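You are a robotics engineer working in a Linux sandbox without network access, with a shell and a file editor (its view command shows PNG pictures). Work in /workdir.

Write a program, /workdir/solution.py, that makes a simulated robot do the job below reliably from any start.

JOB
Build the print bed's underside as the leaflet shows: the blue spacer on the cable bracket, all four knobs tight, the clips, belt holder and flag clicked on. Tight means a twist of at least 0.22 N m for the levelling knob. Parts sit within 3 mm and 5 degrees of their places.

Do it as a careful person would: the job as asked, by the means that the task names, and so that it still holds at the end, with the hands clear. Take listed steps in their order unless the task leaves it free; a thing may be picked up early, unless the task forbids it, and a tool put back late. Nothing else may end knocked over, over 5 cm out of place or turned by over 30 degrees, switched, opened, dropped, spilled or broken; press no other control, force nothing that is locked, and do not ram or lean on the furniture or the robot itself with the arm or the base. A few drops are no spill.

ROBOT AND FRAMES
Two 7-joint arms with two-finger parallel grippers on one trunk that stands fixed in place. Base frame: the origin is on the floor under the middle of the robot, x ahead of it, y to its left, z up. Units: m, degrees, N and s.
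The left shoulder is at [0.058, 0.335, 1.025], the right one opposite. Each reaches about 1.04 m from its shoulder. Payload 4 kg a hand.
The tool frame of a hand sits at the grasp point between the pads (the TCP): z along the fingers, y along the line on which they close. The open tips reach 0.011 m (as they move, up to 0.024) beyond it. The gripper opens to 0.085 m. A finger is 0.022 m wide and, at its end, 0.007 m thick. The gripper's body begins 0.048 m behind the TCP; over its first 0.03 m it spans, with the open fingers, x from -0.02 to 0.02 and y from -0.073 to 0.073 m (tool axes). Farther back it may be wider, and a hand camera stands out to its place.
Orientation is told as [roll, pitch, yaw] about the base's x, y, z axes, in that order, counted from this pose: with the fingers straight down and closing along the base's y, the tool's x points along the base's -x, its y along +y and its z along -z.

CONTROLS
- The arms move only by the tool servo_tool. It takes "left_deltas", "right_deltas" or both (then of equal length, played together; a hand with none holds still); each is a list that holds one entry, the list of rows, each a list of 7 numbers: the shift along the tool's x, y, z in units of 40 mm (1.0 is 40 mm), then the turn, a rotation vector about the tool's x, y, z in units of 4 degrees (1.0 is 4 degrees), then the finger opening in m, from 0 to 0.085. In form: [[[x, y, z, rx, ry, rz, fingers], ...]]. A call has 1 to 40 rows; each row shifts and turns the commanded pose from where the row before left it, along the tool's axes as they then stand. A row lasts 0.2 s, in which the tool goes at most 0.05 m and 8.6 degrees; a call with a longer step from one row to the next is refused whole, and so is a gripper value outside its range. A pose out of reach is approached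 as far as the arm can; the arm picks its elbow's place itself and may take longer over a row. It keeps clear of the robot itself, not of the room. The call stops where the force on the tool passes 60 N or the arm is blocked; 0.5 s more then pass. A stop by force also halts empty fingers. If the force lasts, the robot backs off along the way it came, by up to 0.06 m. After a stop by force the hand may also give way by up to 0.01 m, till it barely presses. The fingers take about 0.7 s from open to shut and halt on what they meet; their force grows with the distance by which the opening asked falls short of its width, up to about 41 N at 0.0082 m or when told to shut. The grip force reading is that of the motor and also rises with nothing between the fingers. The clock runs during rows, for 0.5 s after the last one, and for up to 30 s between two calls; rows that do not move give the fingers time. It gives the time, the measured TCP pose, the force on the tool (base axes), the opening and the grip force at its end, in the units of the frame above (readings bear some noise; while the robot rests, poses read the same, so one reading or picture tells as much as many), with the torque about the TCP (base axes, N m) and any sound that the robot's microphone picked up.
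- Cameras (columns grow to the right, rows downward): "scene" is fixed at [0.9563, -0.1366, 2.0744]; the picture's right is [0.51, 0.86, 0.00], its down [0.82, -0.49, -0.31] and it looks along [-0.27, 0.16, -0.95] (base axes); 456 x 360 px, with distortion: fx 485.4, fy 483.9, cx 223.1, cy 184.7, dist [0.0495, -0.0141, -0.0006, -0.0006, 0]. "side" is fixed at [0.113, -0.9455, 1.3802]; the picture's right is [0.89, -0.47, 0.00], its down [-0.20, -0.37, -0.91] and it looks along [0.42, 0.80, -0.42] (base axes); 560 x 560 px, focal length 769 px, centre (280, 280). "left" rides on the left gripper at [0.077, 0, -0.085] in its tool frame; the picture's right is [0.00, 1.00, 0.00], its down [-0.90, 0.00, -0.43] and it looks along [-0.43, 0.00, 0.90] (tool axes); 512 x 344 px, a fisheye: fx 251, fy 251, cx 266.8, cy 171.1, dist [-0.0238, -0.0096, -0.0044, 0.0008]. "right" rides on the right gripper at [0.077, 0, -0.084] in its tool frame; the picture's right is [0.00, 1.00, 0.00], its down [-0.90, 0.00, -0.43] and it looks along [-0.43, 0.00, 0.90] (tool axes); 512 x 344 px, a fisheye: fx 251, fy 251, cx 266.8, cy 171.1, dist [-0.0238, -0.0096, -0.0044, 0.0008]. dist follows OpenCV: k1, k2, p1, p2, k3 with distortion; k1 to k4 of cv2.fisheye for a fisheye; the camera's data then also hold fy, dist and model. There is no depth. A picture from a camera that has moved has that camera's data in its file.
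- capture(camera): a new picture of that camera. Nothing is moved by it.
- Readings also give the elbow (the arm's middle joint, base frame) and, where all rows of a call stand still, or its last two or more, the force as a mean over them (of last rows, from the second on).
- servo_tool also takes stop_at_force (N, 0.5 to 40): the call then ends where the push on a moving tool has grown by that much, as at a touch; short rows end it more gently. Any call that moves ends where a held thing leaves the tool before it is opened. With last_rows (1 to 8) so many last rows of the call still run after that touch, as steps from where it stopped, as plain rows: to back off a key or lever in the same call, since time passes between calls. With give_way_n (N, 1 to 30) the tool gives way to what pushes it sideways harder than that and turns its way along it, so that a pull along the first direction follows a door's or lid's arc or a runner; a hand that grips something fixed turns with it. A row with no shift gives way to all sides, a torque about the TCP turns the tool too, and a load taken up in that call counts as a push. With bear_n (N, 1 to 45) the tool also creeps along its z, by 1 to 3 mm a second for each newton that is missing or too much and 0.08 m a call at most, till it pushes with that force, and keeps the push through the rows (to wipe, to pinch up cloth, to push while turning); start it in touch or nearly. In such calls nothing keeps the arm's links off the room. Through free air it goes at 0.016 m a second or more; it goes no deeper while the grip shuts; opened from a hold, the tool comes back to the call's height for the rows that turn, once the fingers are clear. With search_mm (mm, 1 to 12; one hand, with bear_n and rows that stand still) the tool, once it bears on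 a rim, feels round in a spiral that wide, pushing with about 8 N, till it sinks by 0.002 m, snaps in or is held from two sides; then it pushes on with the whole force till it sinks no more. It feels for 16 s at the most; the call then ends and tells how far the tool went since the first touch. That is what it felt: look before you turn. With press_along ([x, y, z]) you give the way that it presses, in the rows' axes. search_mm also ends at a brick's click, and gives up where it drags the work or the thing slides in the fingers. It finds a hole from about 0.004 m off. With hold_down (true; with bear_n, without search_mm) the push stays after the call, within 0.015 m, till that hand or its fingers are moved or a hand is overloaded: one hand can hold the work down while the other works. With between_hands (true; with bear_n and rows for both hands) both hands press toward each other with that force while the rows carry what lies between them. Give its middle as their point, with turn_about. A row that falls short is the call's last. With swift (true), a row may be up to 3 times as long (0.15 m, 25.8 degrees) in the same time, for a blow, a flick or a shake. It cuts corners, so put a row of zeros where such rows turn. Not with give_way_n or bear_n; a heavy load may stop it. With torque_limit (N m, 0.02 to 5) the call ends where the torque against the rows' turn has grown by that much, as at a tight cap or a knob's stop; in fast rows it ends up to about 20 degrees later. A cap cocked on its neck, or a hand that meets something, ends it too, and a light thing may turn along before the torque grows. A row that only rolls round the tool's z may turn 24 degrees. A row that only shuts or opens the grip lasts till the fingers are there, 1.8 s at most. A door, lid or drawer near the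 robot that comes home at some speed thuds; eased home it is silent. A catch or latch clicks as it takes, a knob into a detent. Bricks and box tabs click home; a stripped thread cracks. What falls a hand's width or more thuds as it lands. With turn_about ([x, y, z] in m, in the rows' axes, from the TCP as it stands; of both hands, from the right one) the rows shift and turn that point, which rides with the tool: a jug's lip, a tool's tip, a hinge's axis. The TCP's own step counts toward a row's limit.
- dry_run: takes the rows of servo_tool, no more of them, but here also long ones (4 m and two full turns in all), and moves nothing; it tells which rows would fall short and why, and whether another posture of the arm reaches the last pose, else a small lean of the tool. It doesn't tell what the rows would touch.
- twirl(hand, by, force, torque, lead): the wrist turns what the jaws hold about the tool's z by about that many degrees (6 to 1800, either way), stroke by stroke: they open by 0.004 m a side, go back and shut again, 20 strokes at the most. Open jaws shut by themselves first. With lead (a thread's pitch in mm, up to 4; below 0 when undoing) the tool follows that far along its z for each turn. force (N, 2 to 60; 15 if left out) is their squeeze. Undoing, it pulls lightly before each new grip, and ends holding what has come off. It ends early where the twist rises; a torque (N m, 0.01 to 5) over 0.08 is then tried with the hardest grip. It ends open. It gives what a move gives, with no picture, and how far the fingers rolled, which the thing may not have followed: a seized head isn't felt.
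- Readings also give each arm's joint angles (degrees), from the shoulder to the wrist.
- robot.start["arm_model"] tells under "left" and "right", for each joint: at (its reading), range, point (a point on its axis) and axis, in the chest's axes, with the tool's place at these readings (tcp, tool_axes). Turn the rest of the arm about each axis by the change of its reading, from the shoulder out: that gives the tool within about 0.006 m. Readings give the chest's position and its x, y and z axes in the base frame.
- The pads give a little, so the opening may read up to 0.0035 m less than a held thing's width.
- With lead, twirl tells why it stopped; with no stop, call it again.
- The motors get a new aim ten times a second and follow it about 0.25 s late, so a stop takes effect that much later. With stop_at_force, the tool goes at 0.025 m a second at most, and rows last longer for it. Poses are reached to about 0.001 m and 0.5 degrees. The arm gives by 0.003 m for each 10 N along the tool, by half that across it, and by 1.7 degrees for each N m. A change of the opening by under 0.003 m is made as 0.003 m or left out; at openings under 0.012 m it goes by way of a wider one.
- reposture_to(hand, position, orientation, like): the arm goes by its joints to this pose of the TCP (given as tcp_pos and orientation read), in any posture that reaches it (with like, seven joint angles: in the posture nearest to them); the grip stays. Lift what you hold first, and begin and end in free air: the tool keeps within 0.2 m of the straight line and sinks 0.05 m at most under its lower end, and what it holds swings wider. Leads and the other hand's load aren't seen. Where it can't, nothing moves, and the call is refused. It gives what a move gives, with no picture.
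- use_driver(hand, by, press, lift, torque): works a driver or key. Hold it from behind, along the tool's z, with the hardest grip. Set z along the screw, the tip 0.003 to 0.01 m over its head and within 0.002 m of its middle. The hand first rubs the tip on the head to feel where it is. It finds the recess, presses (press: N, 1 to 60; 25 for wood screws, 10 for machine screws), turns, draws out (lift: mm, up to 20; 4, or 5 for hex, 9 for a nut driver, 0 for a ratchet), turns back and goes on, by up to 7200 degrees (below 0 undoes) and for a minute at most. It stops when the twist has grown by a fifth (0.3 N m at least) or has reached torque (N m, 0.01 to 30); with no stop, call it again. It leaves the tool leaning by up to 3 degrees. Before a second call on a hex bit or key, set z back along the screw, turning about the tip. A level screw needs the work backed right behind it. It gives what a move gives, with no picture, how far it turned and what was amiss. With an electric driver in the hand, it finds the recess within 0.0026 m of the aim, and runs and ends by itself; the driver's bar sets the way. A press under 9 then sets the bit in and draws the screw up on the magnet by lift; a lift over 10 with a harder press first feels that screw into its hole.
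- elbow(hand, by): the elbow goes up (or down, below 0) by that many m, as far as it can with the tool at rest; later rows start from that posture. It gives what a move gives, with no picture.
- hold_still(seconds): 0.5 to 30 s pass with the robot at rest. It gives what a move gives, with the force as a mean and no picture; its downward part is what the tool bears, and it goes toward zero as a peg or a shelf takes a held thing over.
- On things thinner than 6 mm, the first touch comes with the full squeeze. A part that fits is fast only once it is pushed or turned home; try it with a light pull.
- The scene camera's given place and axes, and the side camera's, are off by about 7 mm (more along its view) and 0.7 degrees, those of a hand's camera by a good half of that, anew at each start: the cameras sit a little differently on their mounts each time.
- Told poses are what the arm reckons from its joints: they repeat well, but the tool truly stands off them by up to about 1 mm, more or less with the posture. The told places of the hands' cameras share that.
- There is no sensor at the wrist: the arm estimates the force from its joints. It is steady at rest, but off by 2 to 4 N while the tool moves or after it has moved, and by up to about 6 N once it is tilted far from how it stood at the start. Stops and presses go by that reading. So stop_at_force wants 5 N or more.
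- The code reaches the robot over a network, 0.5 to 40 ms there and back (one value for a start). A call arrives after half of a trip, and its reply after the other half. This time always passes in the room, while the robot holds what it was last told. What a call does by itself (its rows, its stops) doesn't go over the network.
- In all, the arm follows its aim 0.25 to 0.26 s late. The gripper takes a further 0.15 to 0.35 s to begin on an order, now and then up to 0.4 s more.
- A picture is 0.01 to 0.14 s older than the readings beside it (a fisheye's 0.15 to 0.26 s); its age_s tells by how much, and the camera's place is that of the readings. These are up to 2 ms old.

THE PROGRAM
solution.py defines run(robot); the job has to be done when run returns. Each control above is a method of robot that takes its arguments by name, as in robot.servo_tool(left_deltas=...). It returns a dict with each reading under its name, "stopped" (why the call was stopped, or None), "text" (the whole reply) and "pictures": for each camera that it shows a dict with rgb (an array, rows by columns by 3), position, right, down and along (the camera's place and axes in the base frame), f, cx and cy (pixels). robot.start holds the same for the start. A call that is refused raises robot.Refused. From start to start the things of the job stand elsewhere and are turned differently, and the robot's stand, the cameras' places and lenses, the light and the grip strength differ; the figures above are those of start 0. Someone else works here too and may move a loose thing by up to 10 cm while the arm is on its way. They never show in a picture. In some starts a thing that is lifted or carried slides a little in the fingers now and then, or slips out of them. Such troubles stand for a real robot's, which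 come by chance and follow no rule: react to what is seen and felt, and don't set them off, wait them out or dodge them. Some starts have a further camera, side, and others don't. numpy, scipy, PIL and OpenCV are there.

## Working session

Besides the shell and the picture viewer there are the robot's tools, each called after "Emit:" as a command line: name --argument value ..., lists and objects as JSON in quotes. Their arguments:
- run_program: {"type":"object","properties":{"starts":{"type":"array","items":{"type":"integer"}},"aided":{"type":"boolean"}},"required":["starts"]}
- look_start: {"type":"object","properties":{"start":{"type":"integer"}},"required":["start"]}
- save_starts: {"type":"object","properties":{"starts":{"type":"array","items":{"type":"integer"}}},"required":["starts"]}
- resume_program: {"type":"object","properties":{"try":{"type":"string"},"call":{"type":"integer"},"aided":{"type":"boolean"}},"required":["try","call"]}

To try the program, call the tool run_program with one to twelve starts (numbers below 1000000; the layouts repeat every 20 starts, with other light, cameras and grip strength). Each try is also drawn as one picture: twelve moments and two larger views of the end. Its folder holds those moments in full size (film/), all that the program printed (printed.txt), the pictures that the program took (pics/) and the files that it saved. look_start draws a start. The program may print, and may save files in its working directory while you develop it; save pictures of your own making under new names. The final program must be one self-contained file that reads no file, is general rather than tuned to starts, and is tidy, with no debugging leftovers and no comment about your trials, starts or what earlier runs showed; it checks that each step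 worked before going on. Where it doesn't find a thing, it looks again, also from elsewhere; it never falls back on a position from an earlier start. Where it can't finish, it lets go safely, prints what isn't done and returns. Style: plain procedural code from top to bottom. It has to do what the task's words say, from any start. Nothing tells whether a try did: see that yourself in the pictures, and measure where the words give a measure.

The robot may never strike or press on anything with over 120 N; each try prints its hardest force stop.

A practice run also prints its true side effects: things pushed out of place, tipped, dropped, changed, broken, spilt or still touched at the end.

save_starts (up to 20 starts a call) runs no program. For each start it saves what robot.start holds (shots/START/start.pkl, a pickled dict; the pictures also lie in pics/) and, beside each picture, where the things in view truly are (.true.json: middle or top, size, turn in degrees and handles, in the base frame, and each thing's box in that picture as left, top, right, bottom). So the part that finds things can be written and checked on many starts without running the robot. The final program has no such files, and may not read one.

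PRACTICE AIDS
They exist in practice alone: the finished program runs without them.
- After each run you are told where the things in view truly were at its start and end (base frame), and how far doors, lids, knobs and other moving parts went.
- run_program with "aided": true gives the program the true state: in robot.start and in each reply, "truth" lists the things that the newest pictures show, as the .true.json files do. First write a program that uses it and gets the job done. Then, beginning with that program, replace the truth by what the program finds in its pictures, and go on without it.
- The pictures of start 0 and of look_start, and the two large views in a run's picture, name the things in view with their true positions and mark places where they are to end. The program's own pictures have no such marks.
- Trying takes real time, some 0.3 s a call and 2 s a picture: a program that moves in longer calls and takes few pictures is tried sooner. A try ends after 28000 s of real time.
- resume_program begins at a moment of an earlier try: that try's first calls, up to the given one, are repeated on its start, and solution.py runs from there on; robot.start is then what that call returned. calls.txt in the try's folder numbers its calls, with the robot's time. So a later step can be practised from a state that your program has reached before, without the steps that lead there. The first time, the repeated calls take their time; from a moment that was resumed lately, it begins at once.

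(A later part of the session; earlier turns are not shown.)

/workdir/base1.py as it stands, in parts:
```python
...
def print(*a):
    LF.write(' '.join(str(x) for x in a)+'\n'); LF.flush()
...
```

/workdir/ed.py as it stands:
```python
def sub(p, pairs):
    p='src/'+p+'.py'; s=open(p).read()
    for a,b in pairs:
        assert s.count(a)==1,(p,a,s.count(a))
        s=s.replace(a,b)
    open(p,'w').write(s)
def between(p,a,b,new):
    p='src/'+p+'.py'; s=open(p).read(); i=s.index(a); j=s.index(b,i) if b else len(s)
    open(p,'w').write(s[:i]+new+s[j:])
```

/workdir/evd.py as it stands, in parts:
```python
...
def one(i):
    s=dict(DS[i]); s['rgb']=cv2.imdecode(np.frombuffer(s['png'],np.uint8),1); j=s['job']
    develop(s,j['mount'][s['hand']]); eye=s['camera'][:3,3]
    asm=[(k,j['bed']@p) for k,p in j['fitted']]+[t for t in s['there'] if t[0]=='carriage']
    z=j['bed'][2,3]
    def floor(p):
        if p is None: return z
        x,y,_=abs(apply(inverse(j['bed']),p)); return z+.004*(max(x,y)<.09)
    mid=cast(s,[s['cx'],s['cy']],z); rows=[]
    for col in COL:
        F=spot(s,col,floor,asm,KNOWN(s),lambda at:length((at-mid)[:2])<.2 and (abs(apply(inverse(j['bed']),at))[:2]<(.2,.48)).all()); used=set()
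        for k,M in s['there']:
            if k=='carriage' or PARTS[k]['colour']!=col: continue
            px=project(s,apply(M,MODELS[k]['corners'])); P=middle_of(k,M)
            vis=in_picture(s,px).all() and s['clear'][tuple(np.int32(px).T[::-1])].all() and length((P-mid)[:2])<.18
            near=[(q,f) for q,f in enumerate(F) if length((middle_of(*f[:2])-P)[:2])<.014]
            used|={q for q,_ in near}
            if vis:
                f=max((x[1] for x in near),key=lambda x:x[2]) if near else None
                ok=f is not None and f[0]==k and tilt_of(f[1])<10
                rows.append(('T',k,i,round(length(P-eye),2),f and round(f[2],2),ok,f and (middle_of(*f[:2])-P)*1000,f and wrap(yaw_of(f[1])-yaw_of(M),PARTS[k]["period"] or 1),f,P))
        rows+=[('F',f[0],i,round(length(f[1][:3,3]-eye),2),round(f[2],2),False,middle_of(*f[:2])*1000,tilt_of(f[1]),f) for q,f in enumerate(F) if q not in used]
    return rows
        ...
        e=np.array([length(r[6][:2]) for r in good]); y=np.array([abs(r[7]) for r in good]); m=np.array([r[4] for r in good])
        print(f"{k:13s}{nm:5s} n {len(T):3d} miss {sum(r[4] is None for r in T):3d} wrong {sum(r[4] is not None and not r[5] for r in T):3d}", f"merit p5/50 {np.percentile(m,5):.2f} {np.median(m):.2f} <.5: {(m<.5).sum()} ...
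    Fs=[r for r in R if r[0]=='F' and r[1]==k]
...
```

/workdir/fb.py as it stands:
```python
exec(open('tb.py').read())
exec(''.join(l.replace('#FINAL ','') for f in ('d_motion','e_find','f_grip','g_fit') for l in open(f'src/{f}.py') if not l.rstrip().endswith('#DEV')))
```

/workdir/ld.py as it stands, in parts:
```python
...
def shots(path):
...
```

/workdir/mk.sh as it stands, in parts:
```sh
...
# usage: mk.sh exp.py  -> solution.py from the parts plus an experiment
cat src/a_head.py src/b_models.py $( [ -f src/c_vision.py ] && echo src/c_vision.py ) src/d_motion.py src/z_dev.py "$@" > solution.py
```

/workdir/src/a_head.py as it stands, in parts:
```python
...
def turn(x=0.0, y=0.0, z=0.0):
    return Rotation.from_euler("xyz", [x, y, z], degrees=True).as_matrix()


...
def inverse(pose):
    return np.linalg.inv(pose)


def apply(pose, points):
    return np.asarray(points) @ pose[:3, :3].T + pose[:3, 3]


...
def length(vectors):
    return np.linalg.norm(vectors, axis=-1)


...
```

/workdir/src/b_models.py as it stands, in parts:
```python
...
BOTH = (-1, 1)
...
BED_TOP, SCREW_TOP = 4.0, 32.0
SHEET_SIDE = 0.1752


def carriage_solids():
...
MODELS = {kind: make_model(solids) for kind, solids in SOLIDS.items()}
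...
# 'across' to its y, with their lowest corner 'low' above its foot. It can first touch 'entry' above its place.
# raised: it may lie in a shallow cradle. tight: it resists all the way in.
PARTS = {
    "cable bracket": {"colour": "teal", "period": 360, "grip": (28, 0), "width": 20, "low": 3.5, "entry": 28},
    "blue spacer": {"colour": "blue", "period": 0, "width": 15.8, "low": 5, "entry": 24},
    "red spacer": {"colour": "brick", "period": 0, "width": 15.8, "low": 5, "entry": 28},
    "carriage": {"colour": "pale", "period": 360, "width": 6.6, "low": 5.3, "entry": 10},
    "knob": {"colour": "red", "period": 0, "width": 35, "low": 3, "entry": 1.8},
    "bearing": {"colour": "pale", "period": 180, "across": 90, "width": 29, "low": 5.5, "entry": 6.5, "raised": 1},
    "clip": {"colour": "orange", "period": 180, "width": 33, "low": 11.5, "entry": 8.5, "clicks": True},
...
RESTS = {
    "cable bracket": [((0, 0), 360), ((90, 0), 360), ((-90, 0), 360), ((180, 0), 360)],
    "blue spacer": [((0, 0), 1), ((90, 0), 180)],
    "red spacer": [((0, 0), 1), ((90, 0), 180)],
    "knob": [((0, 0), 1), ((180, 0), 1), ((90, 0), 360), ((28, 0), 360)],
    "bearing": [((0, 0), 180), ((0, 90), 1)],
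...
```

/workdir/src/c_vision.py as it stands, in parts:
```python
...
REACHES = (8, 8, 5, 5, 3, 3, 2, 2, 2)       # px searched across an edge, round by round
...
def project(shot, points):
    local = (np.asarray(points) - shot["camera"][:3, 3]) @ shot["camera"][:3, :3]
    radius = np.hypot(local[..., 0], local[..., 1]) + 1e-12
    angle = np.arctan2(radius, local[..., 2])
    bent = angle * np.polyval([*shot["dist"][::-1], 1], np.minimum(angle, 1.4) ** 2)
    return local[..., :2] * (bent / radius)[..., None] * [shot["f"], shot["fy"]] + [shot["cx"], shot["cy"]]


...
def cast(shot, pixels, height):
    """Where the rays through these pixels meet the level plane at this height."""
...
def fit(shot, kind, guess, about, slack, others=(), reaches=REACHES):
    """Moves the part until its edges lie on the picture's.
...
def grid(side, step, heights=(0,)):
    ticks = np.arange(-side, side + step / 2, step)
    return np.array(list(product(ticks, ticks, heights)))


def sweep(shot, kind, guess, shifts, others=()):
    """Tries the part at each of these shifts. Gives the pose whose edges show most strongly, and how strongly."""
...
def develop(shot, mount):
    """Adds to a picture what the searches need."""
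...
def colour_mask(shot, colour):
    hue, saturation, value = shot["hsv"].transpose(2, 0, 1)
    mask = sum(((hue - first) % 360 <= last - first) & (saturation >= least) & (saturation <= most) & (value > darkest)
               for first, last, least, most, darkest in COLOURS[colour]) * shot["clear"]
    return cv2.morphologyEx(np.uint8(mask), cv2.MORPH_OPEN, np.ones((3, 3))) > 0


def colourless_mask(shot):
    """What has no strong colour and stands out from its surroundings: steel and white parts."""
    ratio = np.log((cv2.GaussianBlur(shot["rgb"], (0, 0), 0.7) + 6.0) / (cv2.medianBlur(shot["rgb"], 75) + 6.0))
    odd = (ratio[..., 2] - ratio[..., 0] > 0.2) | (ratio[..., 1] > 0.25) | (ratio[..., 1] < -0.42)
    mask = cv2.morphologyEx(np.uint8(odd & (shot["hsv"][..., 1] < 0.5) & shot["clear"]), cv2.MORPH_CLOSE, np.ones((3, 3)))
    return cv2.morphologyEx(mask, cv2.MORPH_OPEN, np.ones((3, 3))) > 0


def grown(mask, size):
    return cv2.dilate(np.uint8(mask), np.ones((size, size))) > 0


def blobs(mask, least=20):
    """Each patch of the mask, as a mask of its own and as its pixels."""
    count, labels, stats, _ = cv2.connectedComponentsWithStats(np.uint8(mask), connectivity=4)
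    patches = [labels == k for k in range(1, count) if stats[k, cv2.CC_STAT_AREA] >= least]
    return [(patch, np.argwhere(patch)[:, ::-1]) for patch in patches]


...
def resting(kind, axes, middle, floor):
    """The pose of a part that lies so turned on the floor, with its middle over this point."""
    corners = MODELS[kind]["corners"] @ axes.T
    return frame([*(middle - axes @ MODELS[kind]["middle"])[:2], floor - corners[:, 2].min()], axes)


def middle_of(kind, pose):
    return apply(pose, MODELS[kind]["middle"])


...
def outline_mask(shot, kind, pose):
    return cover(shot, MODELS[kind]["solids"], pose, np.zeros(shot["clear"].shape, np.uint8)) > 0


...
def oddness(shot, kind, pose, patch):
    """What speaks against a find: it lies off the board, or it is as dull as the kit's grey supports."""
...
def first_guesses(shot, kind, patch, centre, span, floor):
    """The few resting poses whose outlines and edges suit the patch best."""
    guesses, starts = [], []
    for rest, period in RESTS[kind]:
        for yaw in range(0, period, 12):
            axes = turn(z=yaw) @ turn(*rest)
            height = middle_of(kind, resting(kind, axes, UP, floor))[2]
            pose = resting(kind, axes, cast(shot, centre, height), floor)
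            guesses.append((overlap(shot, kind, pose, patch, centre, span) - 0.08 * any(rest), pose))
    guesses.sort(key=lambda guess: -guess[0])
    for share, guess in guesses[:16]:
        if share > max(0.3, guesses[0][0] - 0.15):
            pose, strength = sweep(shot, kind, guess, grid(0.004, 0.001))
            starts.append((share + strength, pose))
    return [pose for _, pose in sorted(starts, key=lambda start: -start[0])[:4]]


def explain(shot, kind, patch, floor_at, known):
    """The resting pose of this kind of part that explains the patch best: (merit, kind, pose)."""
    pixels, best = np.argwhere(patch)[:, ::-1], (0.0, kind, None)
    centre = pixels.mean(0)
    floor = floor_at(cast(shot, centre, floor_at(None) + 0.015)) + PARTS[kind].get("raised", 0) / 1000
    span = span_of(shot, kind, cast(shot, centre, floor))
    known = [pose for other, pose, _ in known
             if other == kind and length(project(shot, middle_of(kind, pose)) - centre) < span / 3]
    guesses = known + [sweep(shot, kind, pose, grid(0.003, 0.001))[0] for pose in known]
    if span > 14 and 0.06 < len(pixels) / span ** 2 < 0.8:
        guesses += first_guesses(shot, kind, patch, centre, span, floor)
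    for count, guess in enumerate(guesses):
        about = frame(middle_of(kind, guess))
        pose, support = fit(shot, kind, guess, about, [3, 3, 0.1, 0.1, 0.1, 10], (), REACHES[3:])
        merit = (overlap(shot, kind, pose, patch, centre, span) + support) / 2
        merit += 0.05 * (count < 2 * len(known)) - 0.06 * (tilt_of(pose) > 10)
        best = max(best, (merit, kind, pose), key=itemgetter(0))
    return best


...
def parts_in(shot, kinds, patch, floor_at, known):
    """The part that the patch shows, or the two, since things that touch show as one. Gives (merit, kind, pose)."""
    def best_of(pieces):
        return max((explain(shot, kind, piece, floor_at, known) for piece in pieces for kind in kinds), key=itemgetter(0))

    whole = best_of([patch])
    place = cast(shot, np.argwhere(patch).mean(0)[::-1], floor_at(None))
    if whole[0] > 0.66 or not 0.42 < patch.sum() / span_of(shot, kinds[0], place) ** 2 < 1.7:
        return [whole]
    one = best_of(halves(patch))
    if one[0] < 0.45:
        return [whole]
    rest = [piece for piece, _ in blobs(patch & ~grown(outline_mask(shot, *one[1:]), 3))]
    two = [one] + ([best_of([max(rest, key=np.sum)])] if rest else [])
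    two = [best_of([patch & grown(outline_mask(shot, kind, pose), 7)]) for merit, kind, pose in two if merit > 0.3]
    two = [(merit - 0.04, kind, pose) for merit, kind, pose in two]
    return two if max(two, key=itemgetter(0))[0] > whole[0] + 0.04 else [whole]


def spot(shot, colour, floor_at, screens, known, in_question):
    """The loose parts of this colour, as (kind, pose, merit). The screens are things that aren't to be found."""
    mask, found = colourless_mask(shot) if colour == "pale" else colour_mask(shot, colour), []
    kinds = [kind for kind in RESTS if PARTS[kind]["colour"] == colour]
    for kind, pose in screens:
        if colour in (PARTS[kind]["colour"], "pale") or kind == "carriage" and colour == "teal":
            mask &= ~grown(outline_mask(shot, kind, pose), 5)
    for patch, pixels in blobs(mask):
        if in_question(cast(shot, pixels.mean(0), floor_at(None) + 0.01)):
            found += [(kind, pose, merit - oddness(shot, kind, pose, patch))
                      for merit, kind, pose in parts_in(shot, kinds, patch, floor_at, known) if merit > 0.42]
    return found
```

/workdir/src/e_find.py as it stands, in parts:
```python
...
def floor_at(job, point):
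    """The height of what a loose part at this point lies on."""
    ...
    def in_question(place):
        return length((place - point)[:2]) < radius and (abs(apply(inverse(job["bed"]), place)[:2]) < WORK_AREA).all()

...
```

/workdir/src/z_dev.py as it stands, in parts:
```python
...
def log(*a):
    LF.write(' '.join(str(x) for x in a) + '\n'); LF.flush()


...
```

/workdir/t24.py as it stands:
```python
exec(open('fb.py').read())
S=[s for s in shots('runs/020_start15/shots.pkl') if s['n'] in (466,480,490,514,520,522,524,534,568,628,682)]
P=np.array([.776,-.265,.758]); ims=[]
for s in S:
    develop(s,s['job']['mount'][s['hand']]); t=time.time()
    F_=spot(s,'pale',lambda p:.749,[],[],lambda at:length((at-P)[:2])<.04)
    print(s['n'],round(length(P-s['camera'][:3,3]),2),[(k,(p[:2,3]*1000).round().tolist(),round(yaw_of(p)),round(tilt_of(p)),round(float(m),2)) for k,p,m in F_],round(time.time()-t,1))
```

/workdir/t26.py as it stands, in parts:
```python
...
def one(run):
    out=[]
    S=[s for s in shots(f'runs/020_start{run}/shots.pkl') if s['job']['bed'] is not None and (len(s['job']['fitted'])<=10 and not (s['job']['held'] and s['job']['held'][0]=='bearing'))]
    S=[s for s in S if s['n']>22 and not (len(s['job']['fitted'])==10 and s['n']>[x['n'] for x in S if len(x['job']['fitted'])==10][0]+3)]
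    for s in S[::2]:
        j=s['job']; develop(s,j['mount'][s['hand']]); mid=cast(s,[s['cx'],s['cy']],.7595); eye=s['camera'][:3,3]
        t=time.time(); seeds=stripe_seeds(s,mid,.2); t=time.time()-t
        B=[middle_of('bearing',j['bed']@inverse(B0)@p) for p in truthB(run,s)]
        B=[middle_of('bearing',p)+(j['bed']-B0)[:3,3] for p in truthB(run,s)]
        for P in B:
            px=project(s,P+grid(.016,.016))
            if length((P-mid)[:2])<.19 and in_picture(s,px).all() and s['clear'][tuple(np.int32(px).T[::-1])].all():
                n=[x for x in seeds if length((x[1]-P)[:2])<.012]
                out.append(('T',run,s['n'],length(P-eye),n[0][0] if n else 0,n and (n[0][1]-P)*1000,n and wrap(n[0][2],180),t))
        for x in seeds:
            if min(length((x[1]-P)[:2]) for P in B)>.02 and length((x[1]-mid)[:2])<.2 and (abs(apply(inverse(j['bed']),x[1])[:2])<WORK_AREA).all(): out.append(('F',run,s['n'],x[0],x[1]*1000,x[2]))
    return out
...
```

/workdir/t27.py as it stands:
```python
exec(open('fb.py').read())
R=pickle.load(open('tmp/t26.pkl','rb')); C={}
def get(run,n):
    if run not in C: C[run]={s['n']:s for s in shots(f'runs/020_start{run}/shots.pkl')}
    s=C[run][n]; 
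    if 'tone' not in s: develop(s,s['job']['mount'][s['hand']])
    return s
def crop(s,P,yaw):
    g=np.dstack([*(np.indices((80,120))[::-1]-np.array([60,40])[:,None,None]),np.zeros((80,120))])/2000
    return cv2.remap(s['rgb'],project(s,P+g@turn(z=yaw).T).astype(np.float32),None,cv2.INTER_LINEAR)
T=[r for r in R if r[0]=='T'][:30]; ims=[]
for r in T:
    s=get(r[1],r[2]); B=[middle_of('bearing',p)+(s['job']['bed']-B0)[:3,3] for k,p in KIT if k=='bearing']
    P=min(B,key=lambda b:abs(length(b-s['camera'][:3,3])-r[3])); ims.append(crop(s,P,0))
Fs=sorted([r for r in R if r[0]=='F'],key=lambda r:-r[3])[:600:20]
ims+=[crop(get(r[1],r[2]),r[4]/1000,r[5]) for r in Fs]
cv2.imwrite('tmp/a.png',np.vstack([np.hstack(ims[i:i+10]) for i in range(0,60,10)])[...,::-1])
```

View /workdir/tmp/a.png

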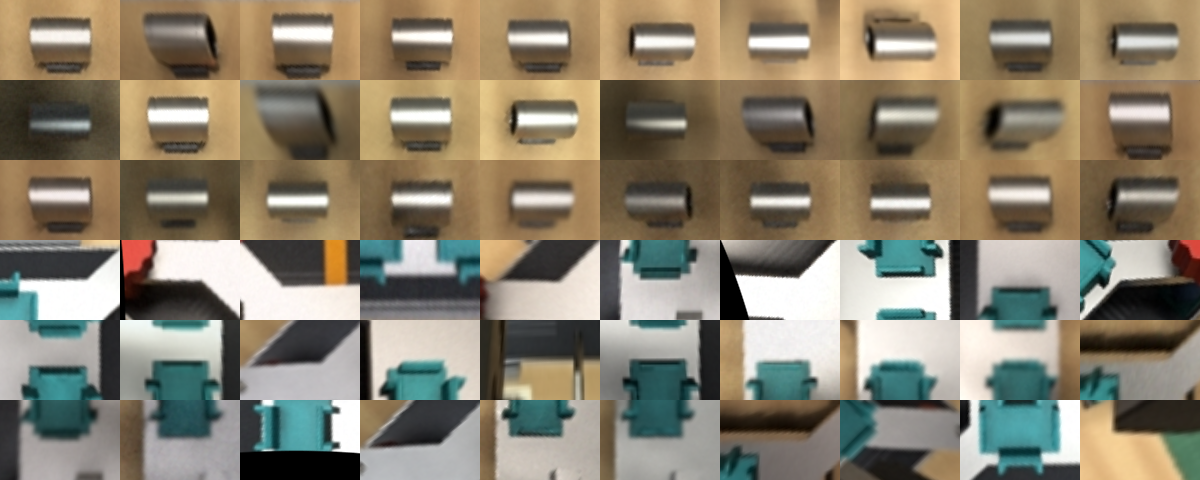

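```bash
cd /workdir && cat > y3.py <<'E'
def stripe_seeds(shot, point, radius):
    """Where the level plane through the point shows a short grey band with a gleam along it: (strength, place, yaw)."""
    size = int(radius * 1000) + 30
    plane = np.dstack([*np.indices((2 * size, 2 * size))[::-1] - size, np.zeros((2 * size, 2 * size))]) / 1000
    layers = np.dstack([np.log(shot["tone"].mean(2)), (shot["hsv"][..., 1] > 0.5) | ~shot["clear"]]).astype(np.float32)
    top = cv2.remap(layers, project(shot, point + plane).astype(np.float32), None, cv2.INTER_LINEAR, borderValue=(0, 1))
    maps = []
    for yaw in range(0, 180, 9):
        turning = cv2.getRotationMatrix2D((size, size), yaw, 1)
        view = cv2.warpAffine(top, turning, top.shape[:2], borderValue=(0, 1))
        tone = cv2.blur(view[..., 0], (5, 3))
        near, far = ([np.roll(tone, side * out, 0) for side in BOTH] for out in (4, 7))
        gleam = tone - np.maximum(*far) + 2 * np.minimum(np.minimum(near[0] - far[0], near[1] - far[1]), 0)
        beyond = np.maximum(np.roll(gleam, 21, 1), np.roll(gleam, -21, 1)).clip(0)
        uneven = np.sqrt(cv2.blur(cv2.blur(tone ** 2, (17, 1)) - cv2.blur(tone, (17, 1)) ** 2, (1, 15)).clip(0))
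        strength = (cv2.erode(gleam, np.ones((1, 17))) - beyond) / (uneven + 0.04) * (cv2.blur(view[..., 1], (21, 11)) < 0.15)
        maps.append(cv2.warpAffine(np.float32(strength), turning, top.shape[:2], flags=cv2.WARP_INVERSE_MAP | cv2.INTER_LINEAR))
    best, yaws = np.max(maps, 0), 9 * np.argmax(maps, 0)
    peaks = np.argwhere((best == cv2.dilate(best, np.ones((15, 15)))) & (best > 1.0))
    return sorted(((best[tuple(at)], point + plane[tuple(at)], yaws[tuple(at)]) for at in peaks), key=lambda s: -s[0])
E
sed -i 's/for s in S\[::2\]:/for s in S:/' t26.py; time python t26.py; sed -i 's/\[:600:20\]/[:30]/' t27.py; python t27.py
```

```text
87 time 0.17
0 40 [5.  6.4 6.4 6.6 8.2 8.5] 12.3 yaw err>10: 0
0.21 29 [3.2 4.2 4.3 4.3 4.9 5.2] 10.7 yaw err>10: 0
0.28 18 [4.2 4.5 4.6 4.7 4.8 4.8] 6.9 yaw err>10: 0
false 2962 [(675, -25, 53, 11.9), (875, 50, 33, 10.2), (875, -50, 31, 9.2), (800, 150, 51, 9.0), (875, 0, 77, 8.1), (775, 50, 111, 7.4), (525, 50, 28, 6.7), (650, -25, 43, 6.5), (725, 150, 21, 6.5), (525, 75, 26, 6.4), (875, 25, 74, 6.3), (725, 175, 75, 5.8), (625, -150, 54, 5.5), (525, 175, 14, 5.4), (725, 125, 72, 5.4), (650, -125, 16, 5.3)]
real	0m45.766s
user	1m12.061s
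sys	0m7.260s
```

View /workdir/tmp/a.png

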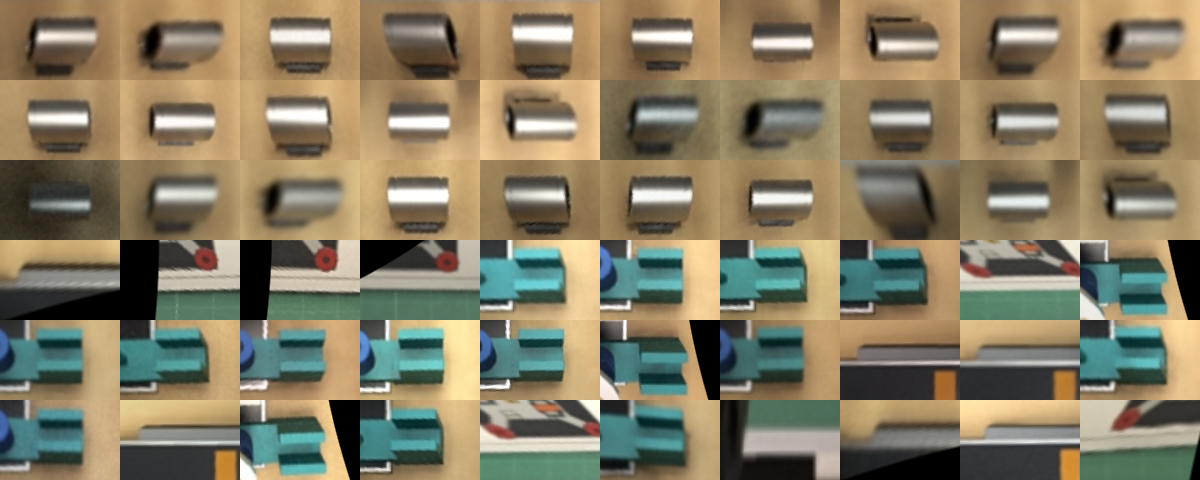

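```bash
cd /workdir && python - <<'E'
from ed import *
between('c_vision','''def spot(shot, colour''',None,'''def gleams(shot, point, radius):
    """Where the level plane through the point shows a short, even gleam on a grey band: (strength, place, yaw)."""
    size = int(radius * 1000) + 30
    plane = np.dstack([*np.indices((2 * size, 2 * size))[::-1] - size, np.zeros((2 * size, 2 * size))]) / 1000
    coloured = (shot["hsv"][..., 1] > 0.5) | colour_mask(shot, "teal")
    layers = np.float32(np.dstack([np.log(shot["tone"].mean(2)), coloured | ~shot["clear"]]))
    top = cv2.remap(layers, np.float32(project(shot, point + plane)), None, cv2.INTER_LINEAR, borderValue=(0, 1))
    maps = []
    for yaw in range(0, 180, 9):
        turning = cv2.getRotationMatrix2D((size, size), yaw, 1)
        view = cv2.warpAffine(top, turning, top.shape[:2], borderValue=(0, 1))
        tone, grey = cv2.blur(view[..., 0], (5, 3)), cv2.blur(view[..., 1], (21, 11)) < 0.15
        near, far = ([np.roll(tone, side * out, 0) for side in BOTH] for out in (4, 7))
        gleam = tone - np.maximum(*far) + 2 * np.minimum(near[0] - far[0], near[1] - far[1]).clip(None, 0)
        beyond = np.maximum(np.roll(gleam, 21, 1), np.roll(gleam, -21, 1)).clip(0)
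        uneven = np.sqrt(cv2.blur(cv2.blur(tone ** 2, (17, 1)) - cv2.blur(tone, (17, 1)) ** 2, (1, 15)).clip(0))
        strength = (cv2.erode(gleam, np.ones((1, 17))) - beyond) / (uneven + 0.04) * grey
        maps.append(cv2.warpAffine(strength, cv2.invertAffineTransform(turning), top.shape[:2]))
    best, yaws = np.max(maps, 0), 9 * np.argmax(maps, 0)
    peaks = zip(*np.nonzero((best == cv2.dilate(best, np.ones((15, 15)))) & (best > 2.5)))
    return [(best[at], point + plane[at], yaws[at]) for at in peaks]


def spot_bearings(shot, point, radius, floor_at, screens):
    """The bearings that lie around the point, known by their gleam, as (kind, pose, merit)."""
    found, axis_height = [], MODELS["bearing"]["middle"][2] + CRADLE
    for strength, place, yaw in gleams(shot, np.r_[point[:2], floor_at(None) + axis_height], radius):
        floor = floor_at(place) + CRADLE
        place = cast(shot, project(shot, place), floor + axis_height)
        guess = sweep(shot, "bearing", resting("bearing", turn(z=yaw), place, floor), grid(0.004, 0.001), screens)[0]
        pose, support = fit(shot, "bearing", guess, guess, [3, 3, 0.1, 0.1, 0.1, 5], screens, REACHES[3:])
        found.append(("bearing", pose, 0.75 * support + min(strength, 10) / 30))
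    return found


def spot(shot, colour, floor_at, screens, known, in_question):
    """The loose parts of this colour, as (kind, pose, merit). The screens are things that aren't to be found."""
    mask, found = colourless_mask(shot) if colour == "pale" else colour_mask(shot, colour), []
    kinds = [kind for kind in RESTS if PARTS[kind]["colour"] == colour]
    for kind, pose in screens:
        if colour in (PARTS[kind]["colour"], "pale") or kind == "carriage" and colour == "teal":
            mask &= ~grown(outline_mask(shot, kind, pose), 5)
    for patch, pixels in blobs(mask):
        if in_question(cast(shot, pixels.mean(0), floor_at(None) + 0.01)):
            found += [(kind, pose, merit - oddness(shot, kind, pose, patch))
                      for merit, kind, pose in parts_in(shot, kinds, patch, floor_at, known) if merit > 0.42]
    return found
''')
sub('c_vision',[(''' + PARTS[kind].get("raised", 0) / 1000
''','''
'''),('''    if whole[0] > 0.66 or not 0.42''','''    if whole[0] > 0.66 or "flag" in kinds or not 0.42'''),
('''    for rest, period in RESTS[kind]:
        for yaw in range(0, period, 12):''','''    for rest, period in RESTS[kind][kind == "bearing":]:       # a lying bearing is known by its gleam
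        for yaw in range(0, period, 12):'''),
('''             if other == kind and length(project''','''             if other == kind != "bearing" and length(project''')])
sub('b_models',[(', "raised": 1}','}'),('# raised: it may lie in a shallow cradle. tight: it resists all the way in.','# A tight part resists all the way in.'),('''SHEET_SIDE = 0.1752
''','''SHEET_SIDE = 0.1752
CRADLE = 0.001                                              # a bearing lies up to twice this far off the board
''')])
E
python - <<'E'
s=open('/workdir/evd.py').read()
s=s.replace("; used=set()","; used=set()\n        if col=='pale': F+=[f for f in spot_bearings(s,mid,.2,floor,asm) if length((f[1][:3,3]-mid)[:2])<.2 and (abs(apply(inverse(j['bed']),f[1][:3,3]))[:2]<(.2,.48)).all() and f[2]>.3]")
open('/workdir/evd.py','w').write(s)
E
time python evd.py pale 1; sed -i "s/F_=spot(s,'pale',lambda p:.749,\[\],\[\],lambda at:length((at-P)\[:2\])<.04)/F_=spot_bearings(s,P,.03,lambda p:.749,[])/" t24.py; python t24.py
```

```text
time/shot 0.61
bearing      near  n  29 miss   0 wrong   0 merit p5/50 0.66 0.87 <.5: 0 err p50/95 1.0 2.2 >3.5: 0 yaw>5: 0
bearing      far   n  25 miss   1 wrong   1 merit p5/50 0.56 0.69 <.5: 0 err p50/95 1.2 2.2 >3.5: 0 yaw>5: 0
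   false 351 [(675, -25, 19, 0.98), (725, -25, 22, 0.96), (725, 125, 18, 0.91), (700, 125, 4, 0.8799999952316284), (650, 75, 3, 0.8799999952316284), (675, 25, 3, 0.8100000023841858), (700, 25, 8, 0.7699999809265137), (725, 100, 22, 0.7599999904632568), (725, 25, 2, 0.75)]
flag         near  n  20 miss   0 wrong   0 merit p5/50 0.67 0.84 <.5: 0 err p50/95 0.8 2.3 >3.5: 0 yaw>5: 0
flag         far   n  54 miss   0 wrong   0 merit p5/50 0.76 0.85 <.5: 0 err p50/95 0.9 2.5 >3.5: 0 yaw>5: 0
   false 337 [(775, -225, 19, 0.58), (800, 150, 4, 0.56), (775, -275, 31, 0.54), (775, 225, 2, 0.52), (725, -125, 2, 0.51), (825, 225, 84, 0.47), (775, -200, 23, 0.47), (700, -275, 32, 0.47), (775, 50, 2, 0.46)]
466 0.27 [('bearing', [770.0, -276.0], 2, 0, 0.68), ('bearing', [830.0, -245.0], 90, 0, 0.17)] 0.0
480 0.33 [('bearing', [771.0, -279.0], 4, 0, 0.73), ('bearing', [784.0, -258.0], 3, 0, 0.62)] 0.0
490 0.29 [] 0.0
514 0.24 [('bearing', [769.0, -275.0], -1, 0, 0.74), ('bearing', [783.0, -257.0], 1, 0, 0.73)] 0.0
520 0.18 [('bearing', [784.0, -257.0], 0, 0, 0.59)] 0.0
522 0.26 [('bearing', [774.0, -270.0], 5, 0, 0.48), ('bearing', [782.0, -257.0], 1, 0, 0.53)] 0.0
524 0.26 [('bearing', [769.0, -276.0], -1, 0, 0.7), ('bearing', [782.0, -264.0], 1, 0, 0.7)] 0.0
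534 0.32 [('bearing', [771.0, -278.0], 3, 0, 0.7), ('bearing', [783.0, -257.0], 2, 0, 0.61)] 0.0
568 0.24 [('bearing', [769.0, -276.0], -1, 0, 0.79), ('bearing', [783.0, -257.0], 0, 0, 0.73)] 0.0
628 0.21 [('bearing', [769.0, -276.0], -2, 0, 0.54), ('bearing', [783.0, -257.0], 1, 0, 0.64)] 0.0
682 0.23 [('bearing', [768.0, -281.0], -1, 0, 0.58), ('bearing', [783.0, -262.0], 2, 0, 0.71)] 0.0
real	1m40.003s
user	3m13.133s
sys	0m3.703s
```

```bash
cd /workdir && python - <<'E'
from ed import *
sub('c_vision',[('''def spot_bearings(shot, point, radius, floor_at, screens):''','''def spot_bearings(shot, point, radius, floor_at):'''),
('''        guess = sweep(shot, "bearing", resting("bearing", turn(z=yaw), place, floor), grid(0.004, 0.001), screens)[0]
        pose, support = fit(shot, "bearing", guess, guess, [3, 3, 0.1, 0.1, 0.1, 5], screens, REACHES[3:])
''','''        shifts = grid(0.006, 0.001) * [1, 0.35, 0] @ turn(z=yaw).T
        guess = sweep(shot, "bearing", resting("bearing", turn(z=yaw), place, floor), shifts)[0]
        pose, support = fit(shot, "bearing", guess, guess, [3, 0.4, 0.1, 0.1, 0.1, 5], (), REACHES[4:])
''')])
s=open('/workdir/evd.py').read()
s=s.replace("floor,asm) if","floor) if all(length(middle_of(*f[:2])-middle_of(*a))>.014 for a in asm if a[0]=='bearing') and")
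s=s.replace("""yaw>5: {(y>5).sum()}" if good else '')""","""yaw>5: {(y>5).sum()}" if good else '', np.array([r[6][:2] for r in good]).mean(0).round(1), np.array([r[6][:2] for r in good]).std(0).round(1))""")
open('/workdir/evd.py','w').write(s)
E
time python evd.py pale 1; sed -i "s/lambda p:.749,\[\])/lambda p:.749)/" t24.py; python t24.py; cat shw.py | head -20
```

```text
time/shot 0.59
bearing      near  n  29 miss   0 wrong   0 merit p5/50 0.66 0.87 <.5: 0 err p50/95 1.0 2.2 >3.5: 0 yaw>5: 0 [-0.1 -0. ] [0.9 0.8]
bearing      far   n  25 miss   1 wrong   2 merit p5/50 0.54 0.69 <.5: 0 err p50/95 1.2 2.2 >3.5: 0 yaw>5: 0 [ 0.7 -0.2] [0.9 0.7]
   false 347 [(725, -25, 20, 0.96), (725, 100, 25, 0.82), (700, 100, 6, 0.79), (675, 125, 11, 0.77), (725, 125, 26, 0.76), (700, 50, 3, 0.74), (700, 25, 16, 0.7099999785423279), (675, 25, 7, 0.699999988079071), (650, 50, 3, 0.6700000166893005)]
flag         near  n  20 miss   0 wrong   0 merit p5/50 0.67 0.84 <.5: 0 err p50/95 0.8 2.3 >3.5: 0 yaw>5: 0 [0.1 0.4] [0.7 1. ]
flag         far   n  54 miss   0 wrong   0 merit p5/50 0.76 0.85 <.5: 0 err p50/95 0.9 2.5 >3.5: 0 yaw>5: 0 [0.3 0.2] [0.9 0.7]
   false 337 [(775, -225, 19, 0.58), (800, 150, 4, 0.56), (775, -275, 31, 0.54), (775, 225, 2, 0.52), (725, -125, 2, 0.51), (825, 225, 84, 0.47), (775, -200, 23, 0.47), (700, -275, 32, 0.47), (775, 50, 2, 0.46)]
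466 0.27 [('bearing', [769.0, -276.0], 0, 0, 0.68), ('bearing', [832.0, -247.0], 90, 0, 0.18)] 0.0
480 0.33 [('bearing', [771.0, -280.0], 3, 0, 0.72), ('bearing', [784.0, -258.0], 3, 0, 0.62)] 0.0
490 0.29 [] 0.0
514 0.24 [('bearing', [769.0, -276.0], -1, 0, 0.74), ('bearing', [783.0, -256.0], 1, 0, 0.74)] 0.0
520 0.18 [('bearing', [784.0, -257.0], 0, 0, 0.59)] 0.0
522 0.26 [('bearing', [769.0, -276.0], 1, 0, 0.62), ('bearing', [782.0, -257.0], 1, 0, 0.53)] 0.0
524 0.26 [('bearing', [769.0, -277.0], -1, 0, 0.7), ('bearing', [783.0, -257.0], 2, 0, 0.66)] 0.0
534 0.32 [('bearing', [771.0, -279.0], 4, 0, 0.67), ('bearing', [783.0, -257.0], 2, 0, 0.61)] 0.0
568 0.24 [('bearing', [769.0, -276.0], -1, 0, 0.79), ('bearing', [783.0, -257.0], 0, 0, 0.72)] 0.0
628 0.21 [('bearing', [769.0, -276.0], -2, 0, 0.54), ('bearing', [783.0, -257.0], 1, 0, 0.63)] 0.0
682 0.23 [('bearing', [769.0, -276.0], -2, 0, 0.65), ('bearing', [783.0, -257.0], 0, 0, 0.73)] 0.0
"""shw.py 'condition on r' [max]"""
exec(open('tb.py').read())
import sys
for f in sys.argv[3:]: exec(open(f).read())
R,st=pickle.load(open('tmp/evd.pkl','rb')); DS=pickle.load(open('tmp/ds.pkl','rb'))[::st]
sel=list(filter(eval('lambda r: '+sys.argv[1]),R)); N=int(sys.argv[2]) if len(sys.argv)>2 else 24
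print(len(sel)); sel=sel[::max(1,-(-len(sel)//N))]
ims=[];lab=[]
for r in sel:
    s=dict(DS[r[2]]); s['rgb']=cv2.imdecode(np.frombuffer(s['png'],np.uint8),1); develop(s,s['job']['mount'][s['hand']])
    f=r[8]; P=middle_of(*f[:2]) if f else r[9]
    m=colour_mask(s,PARTS[r[1]]['colour'])
    s2=dict(s); s2['rgb']=s['rgb'].copy(); s2['rgb'][m]=s2['rgb'][m]//2+np.uint8([127,0,127])
    ims+=[over(s,[],P,.035,160),over(s2,[f[:2]] if f else [],P,.035,160)]
    lab+=[f"{r[0]} {r[2]} {r[3]} {np.round(P[:2]*1000).astype(int)}",f"{f[0]} {f[2]:.2f} t{tilt_of(f[1]):.0f}" if f else '']
tile(ims,'tmp/a.png',8,lab)
real	1m37.527s
user	3m4.785s
sys	0m4.764s
```

```bash
cd /workdir && python shw.py "r[1]=='bearing' and (r[0]=='F' and r[4]>.52 or r[0]=='T' and not r[5])" 20
```

```text
78
```

View /workdir/tmp/a.png

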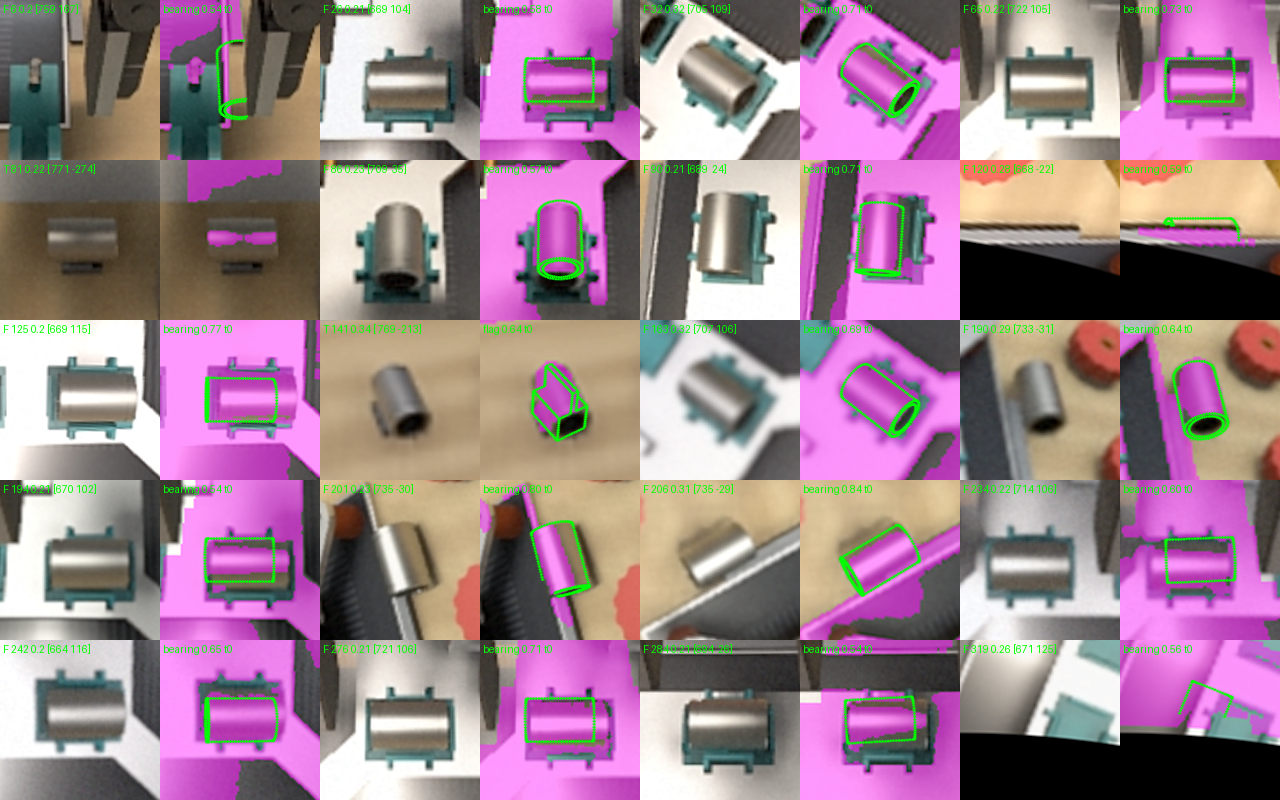

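```bash
cd /workdir
cat > t28.py <<'E'
exec(open('fb.py').read())
S=[s for s in shots('runs/020_start17/shots.pkl') if s['job']['bed'] is not None]
for s in S: develop(s,s['job']['mount'][s['hand']])
def ortho(s,c,h,z):
    g=np.dstack([*(np.indices((2*h,2*h))-h),np.zeros((2*h,2*h))])/1000+[c[0],c[1],z]
    px=project(s,g).astype(np.float32)
    return cv2.remap(s['tone'],px,None,cv2.INTER_LINEAR), cv2.remap(np.uint8(s['clear']),px,None,cv2.INTER_NEAREST)
for name,c in (('mat near',(.515,.0)),('mat near2',(.515,.15)),('mat corner',(.50,-.15)),('label',(.565,.075))):
    V=[s for s in S[8:] if ortho(s,c,20,.745)[1].all() and length(np.r_[c,.745]-s['camera'][:3,3])<.33]
    out=[]
    for z in np.arange(.730,.7521,.002):
        ims=[ortho(s,c,20,z)[0].mean(2) for s in V]; ims=[cv2.GaussianBlur(i,(0,0),.8)-cv2.GaussianBlur(i,(0,0),4) for i in ims]; ims=[i/i.std() for i in ims]
        out.append(round(float(np.mean(ims,0).std()),2))
    print(name,len(V),out)
# mosaic
acc=np.zeros((600,1100,3));w=np.zeros((600,1100,1))
for s in S[:14]:
    g=np.dstack([*np.indices((600,1100)),np.zeros((600,1100))])/1000+[.4,-.5,.7487]
    px=project(s,g).astype(np.float32); m=cv2.remap(np.uint8(s['clear']),px,None,cv2.INTER_NEAREST)[...,None]/length(g-s['camera'][:3,3])[...,None]**10
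    acc+=cv2.remap(s['rgb'],px,None,cv2.INTER_LINEAR)*m; w+=m
im=np.uint8(acc/(w+1e-9)).copy()
for x in range(0,600,100): cv2.putText(im,str(400+x),(0,x+5),0,.4,(255,0,0))
for y in range(0,1100,100): cv2.putText(im,'|'+str(y-500),(y,595),0,.4,(255,0,0))
cv2.imwrite('tmp/a.png',im[...,::-1])
E
python t28.py
```

```text
mat near 4 [0.7, 0.85, 0.98, 0.97, 0.97, 0.97, 0.98, 0.97, 0.93, 0.9, 0.84, 0.81]
mat near2 5 [0.79, 0.94, 0.97, 0.97, 0.97, 0.98, 0.99, 0.98, 0.95, 0.87, 0.82, 0.77]
mat corner 6 [0.61, 0.65, 0.69, 0.74, 0.83, 0.9, 0.92, 0.86, 0.78, 0.71, 0.67, 0.67]
label 10 [0.4, 0.44, 0.44, 0.46, 0.47, 0.48, 0.5, 0.54, 0.64, 0.76, 0.89, 0.85]
```

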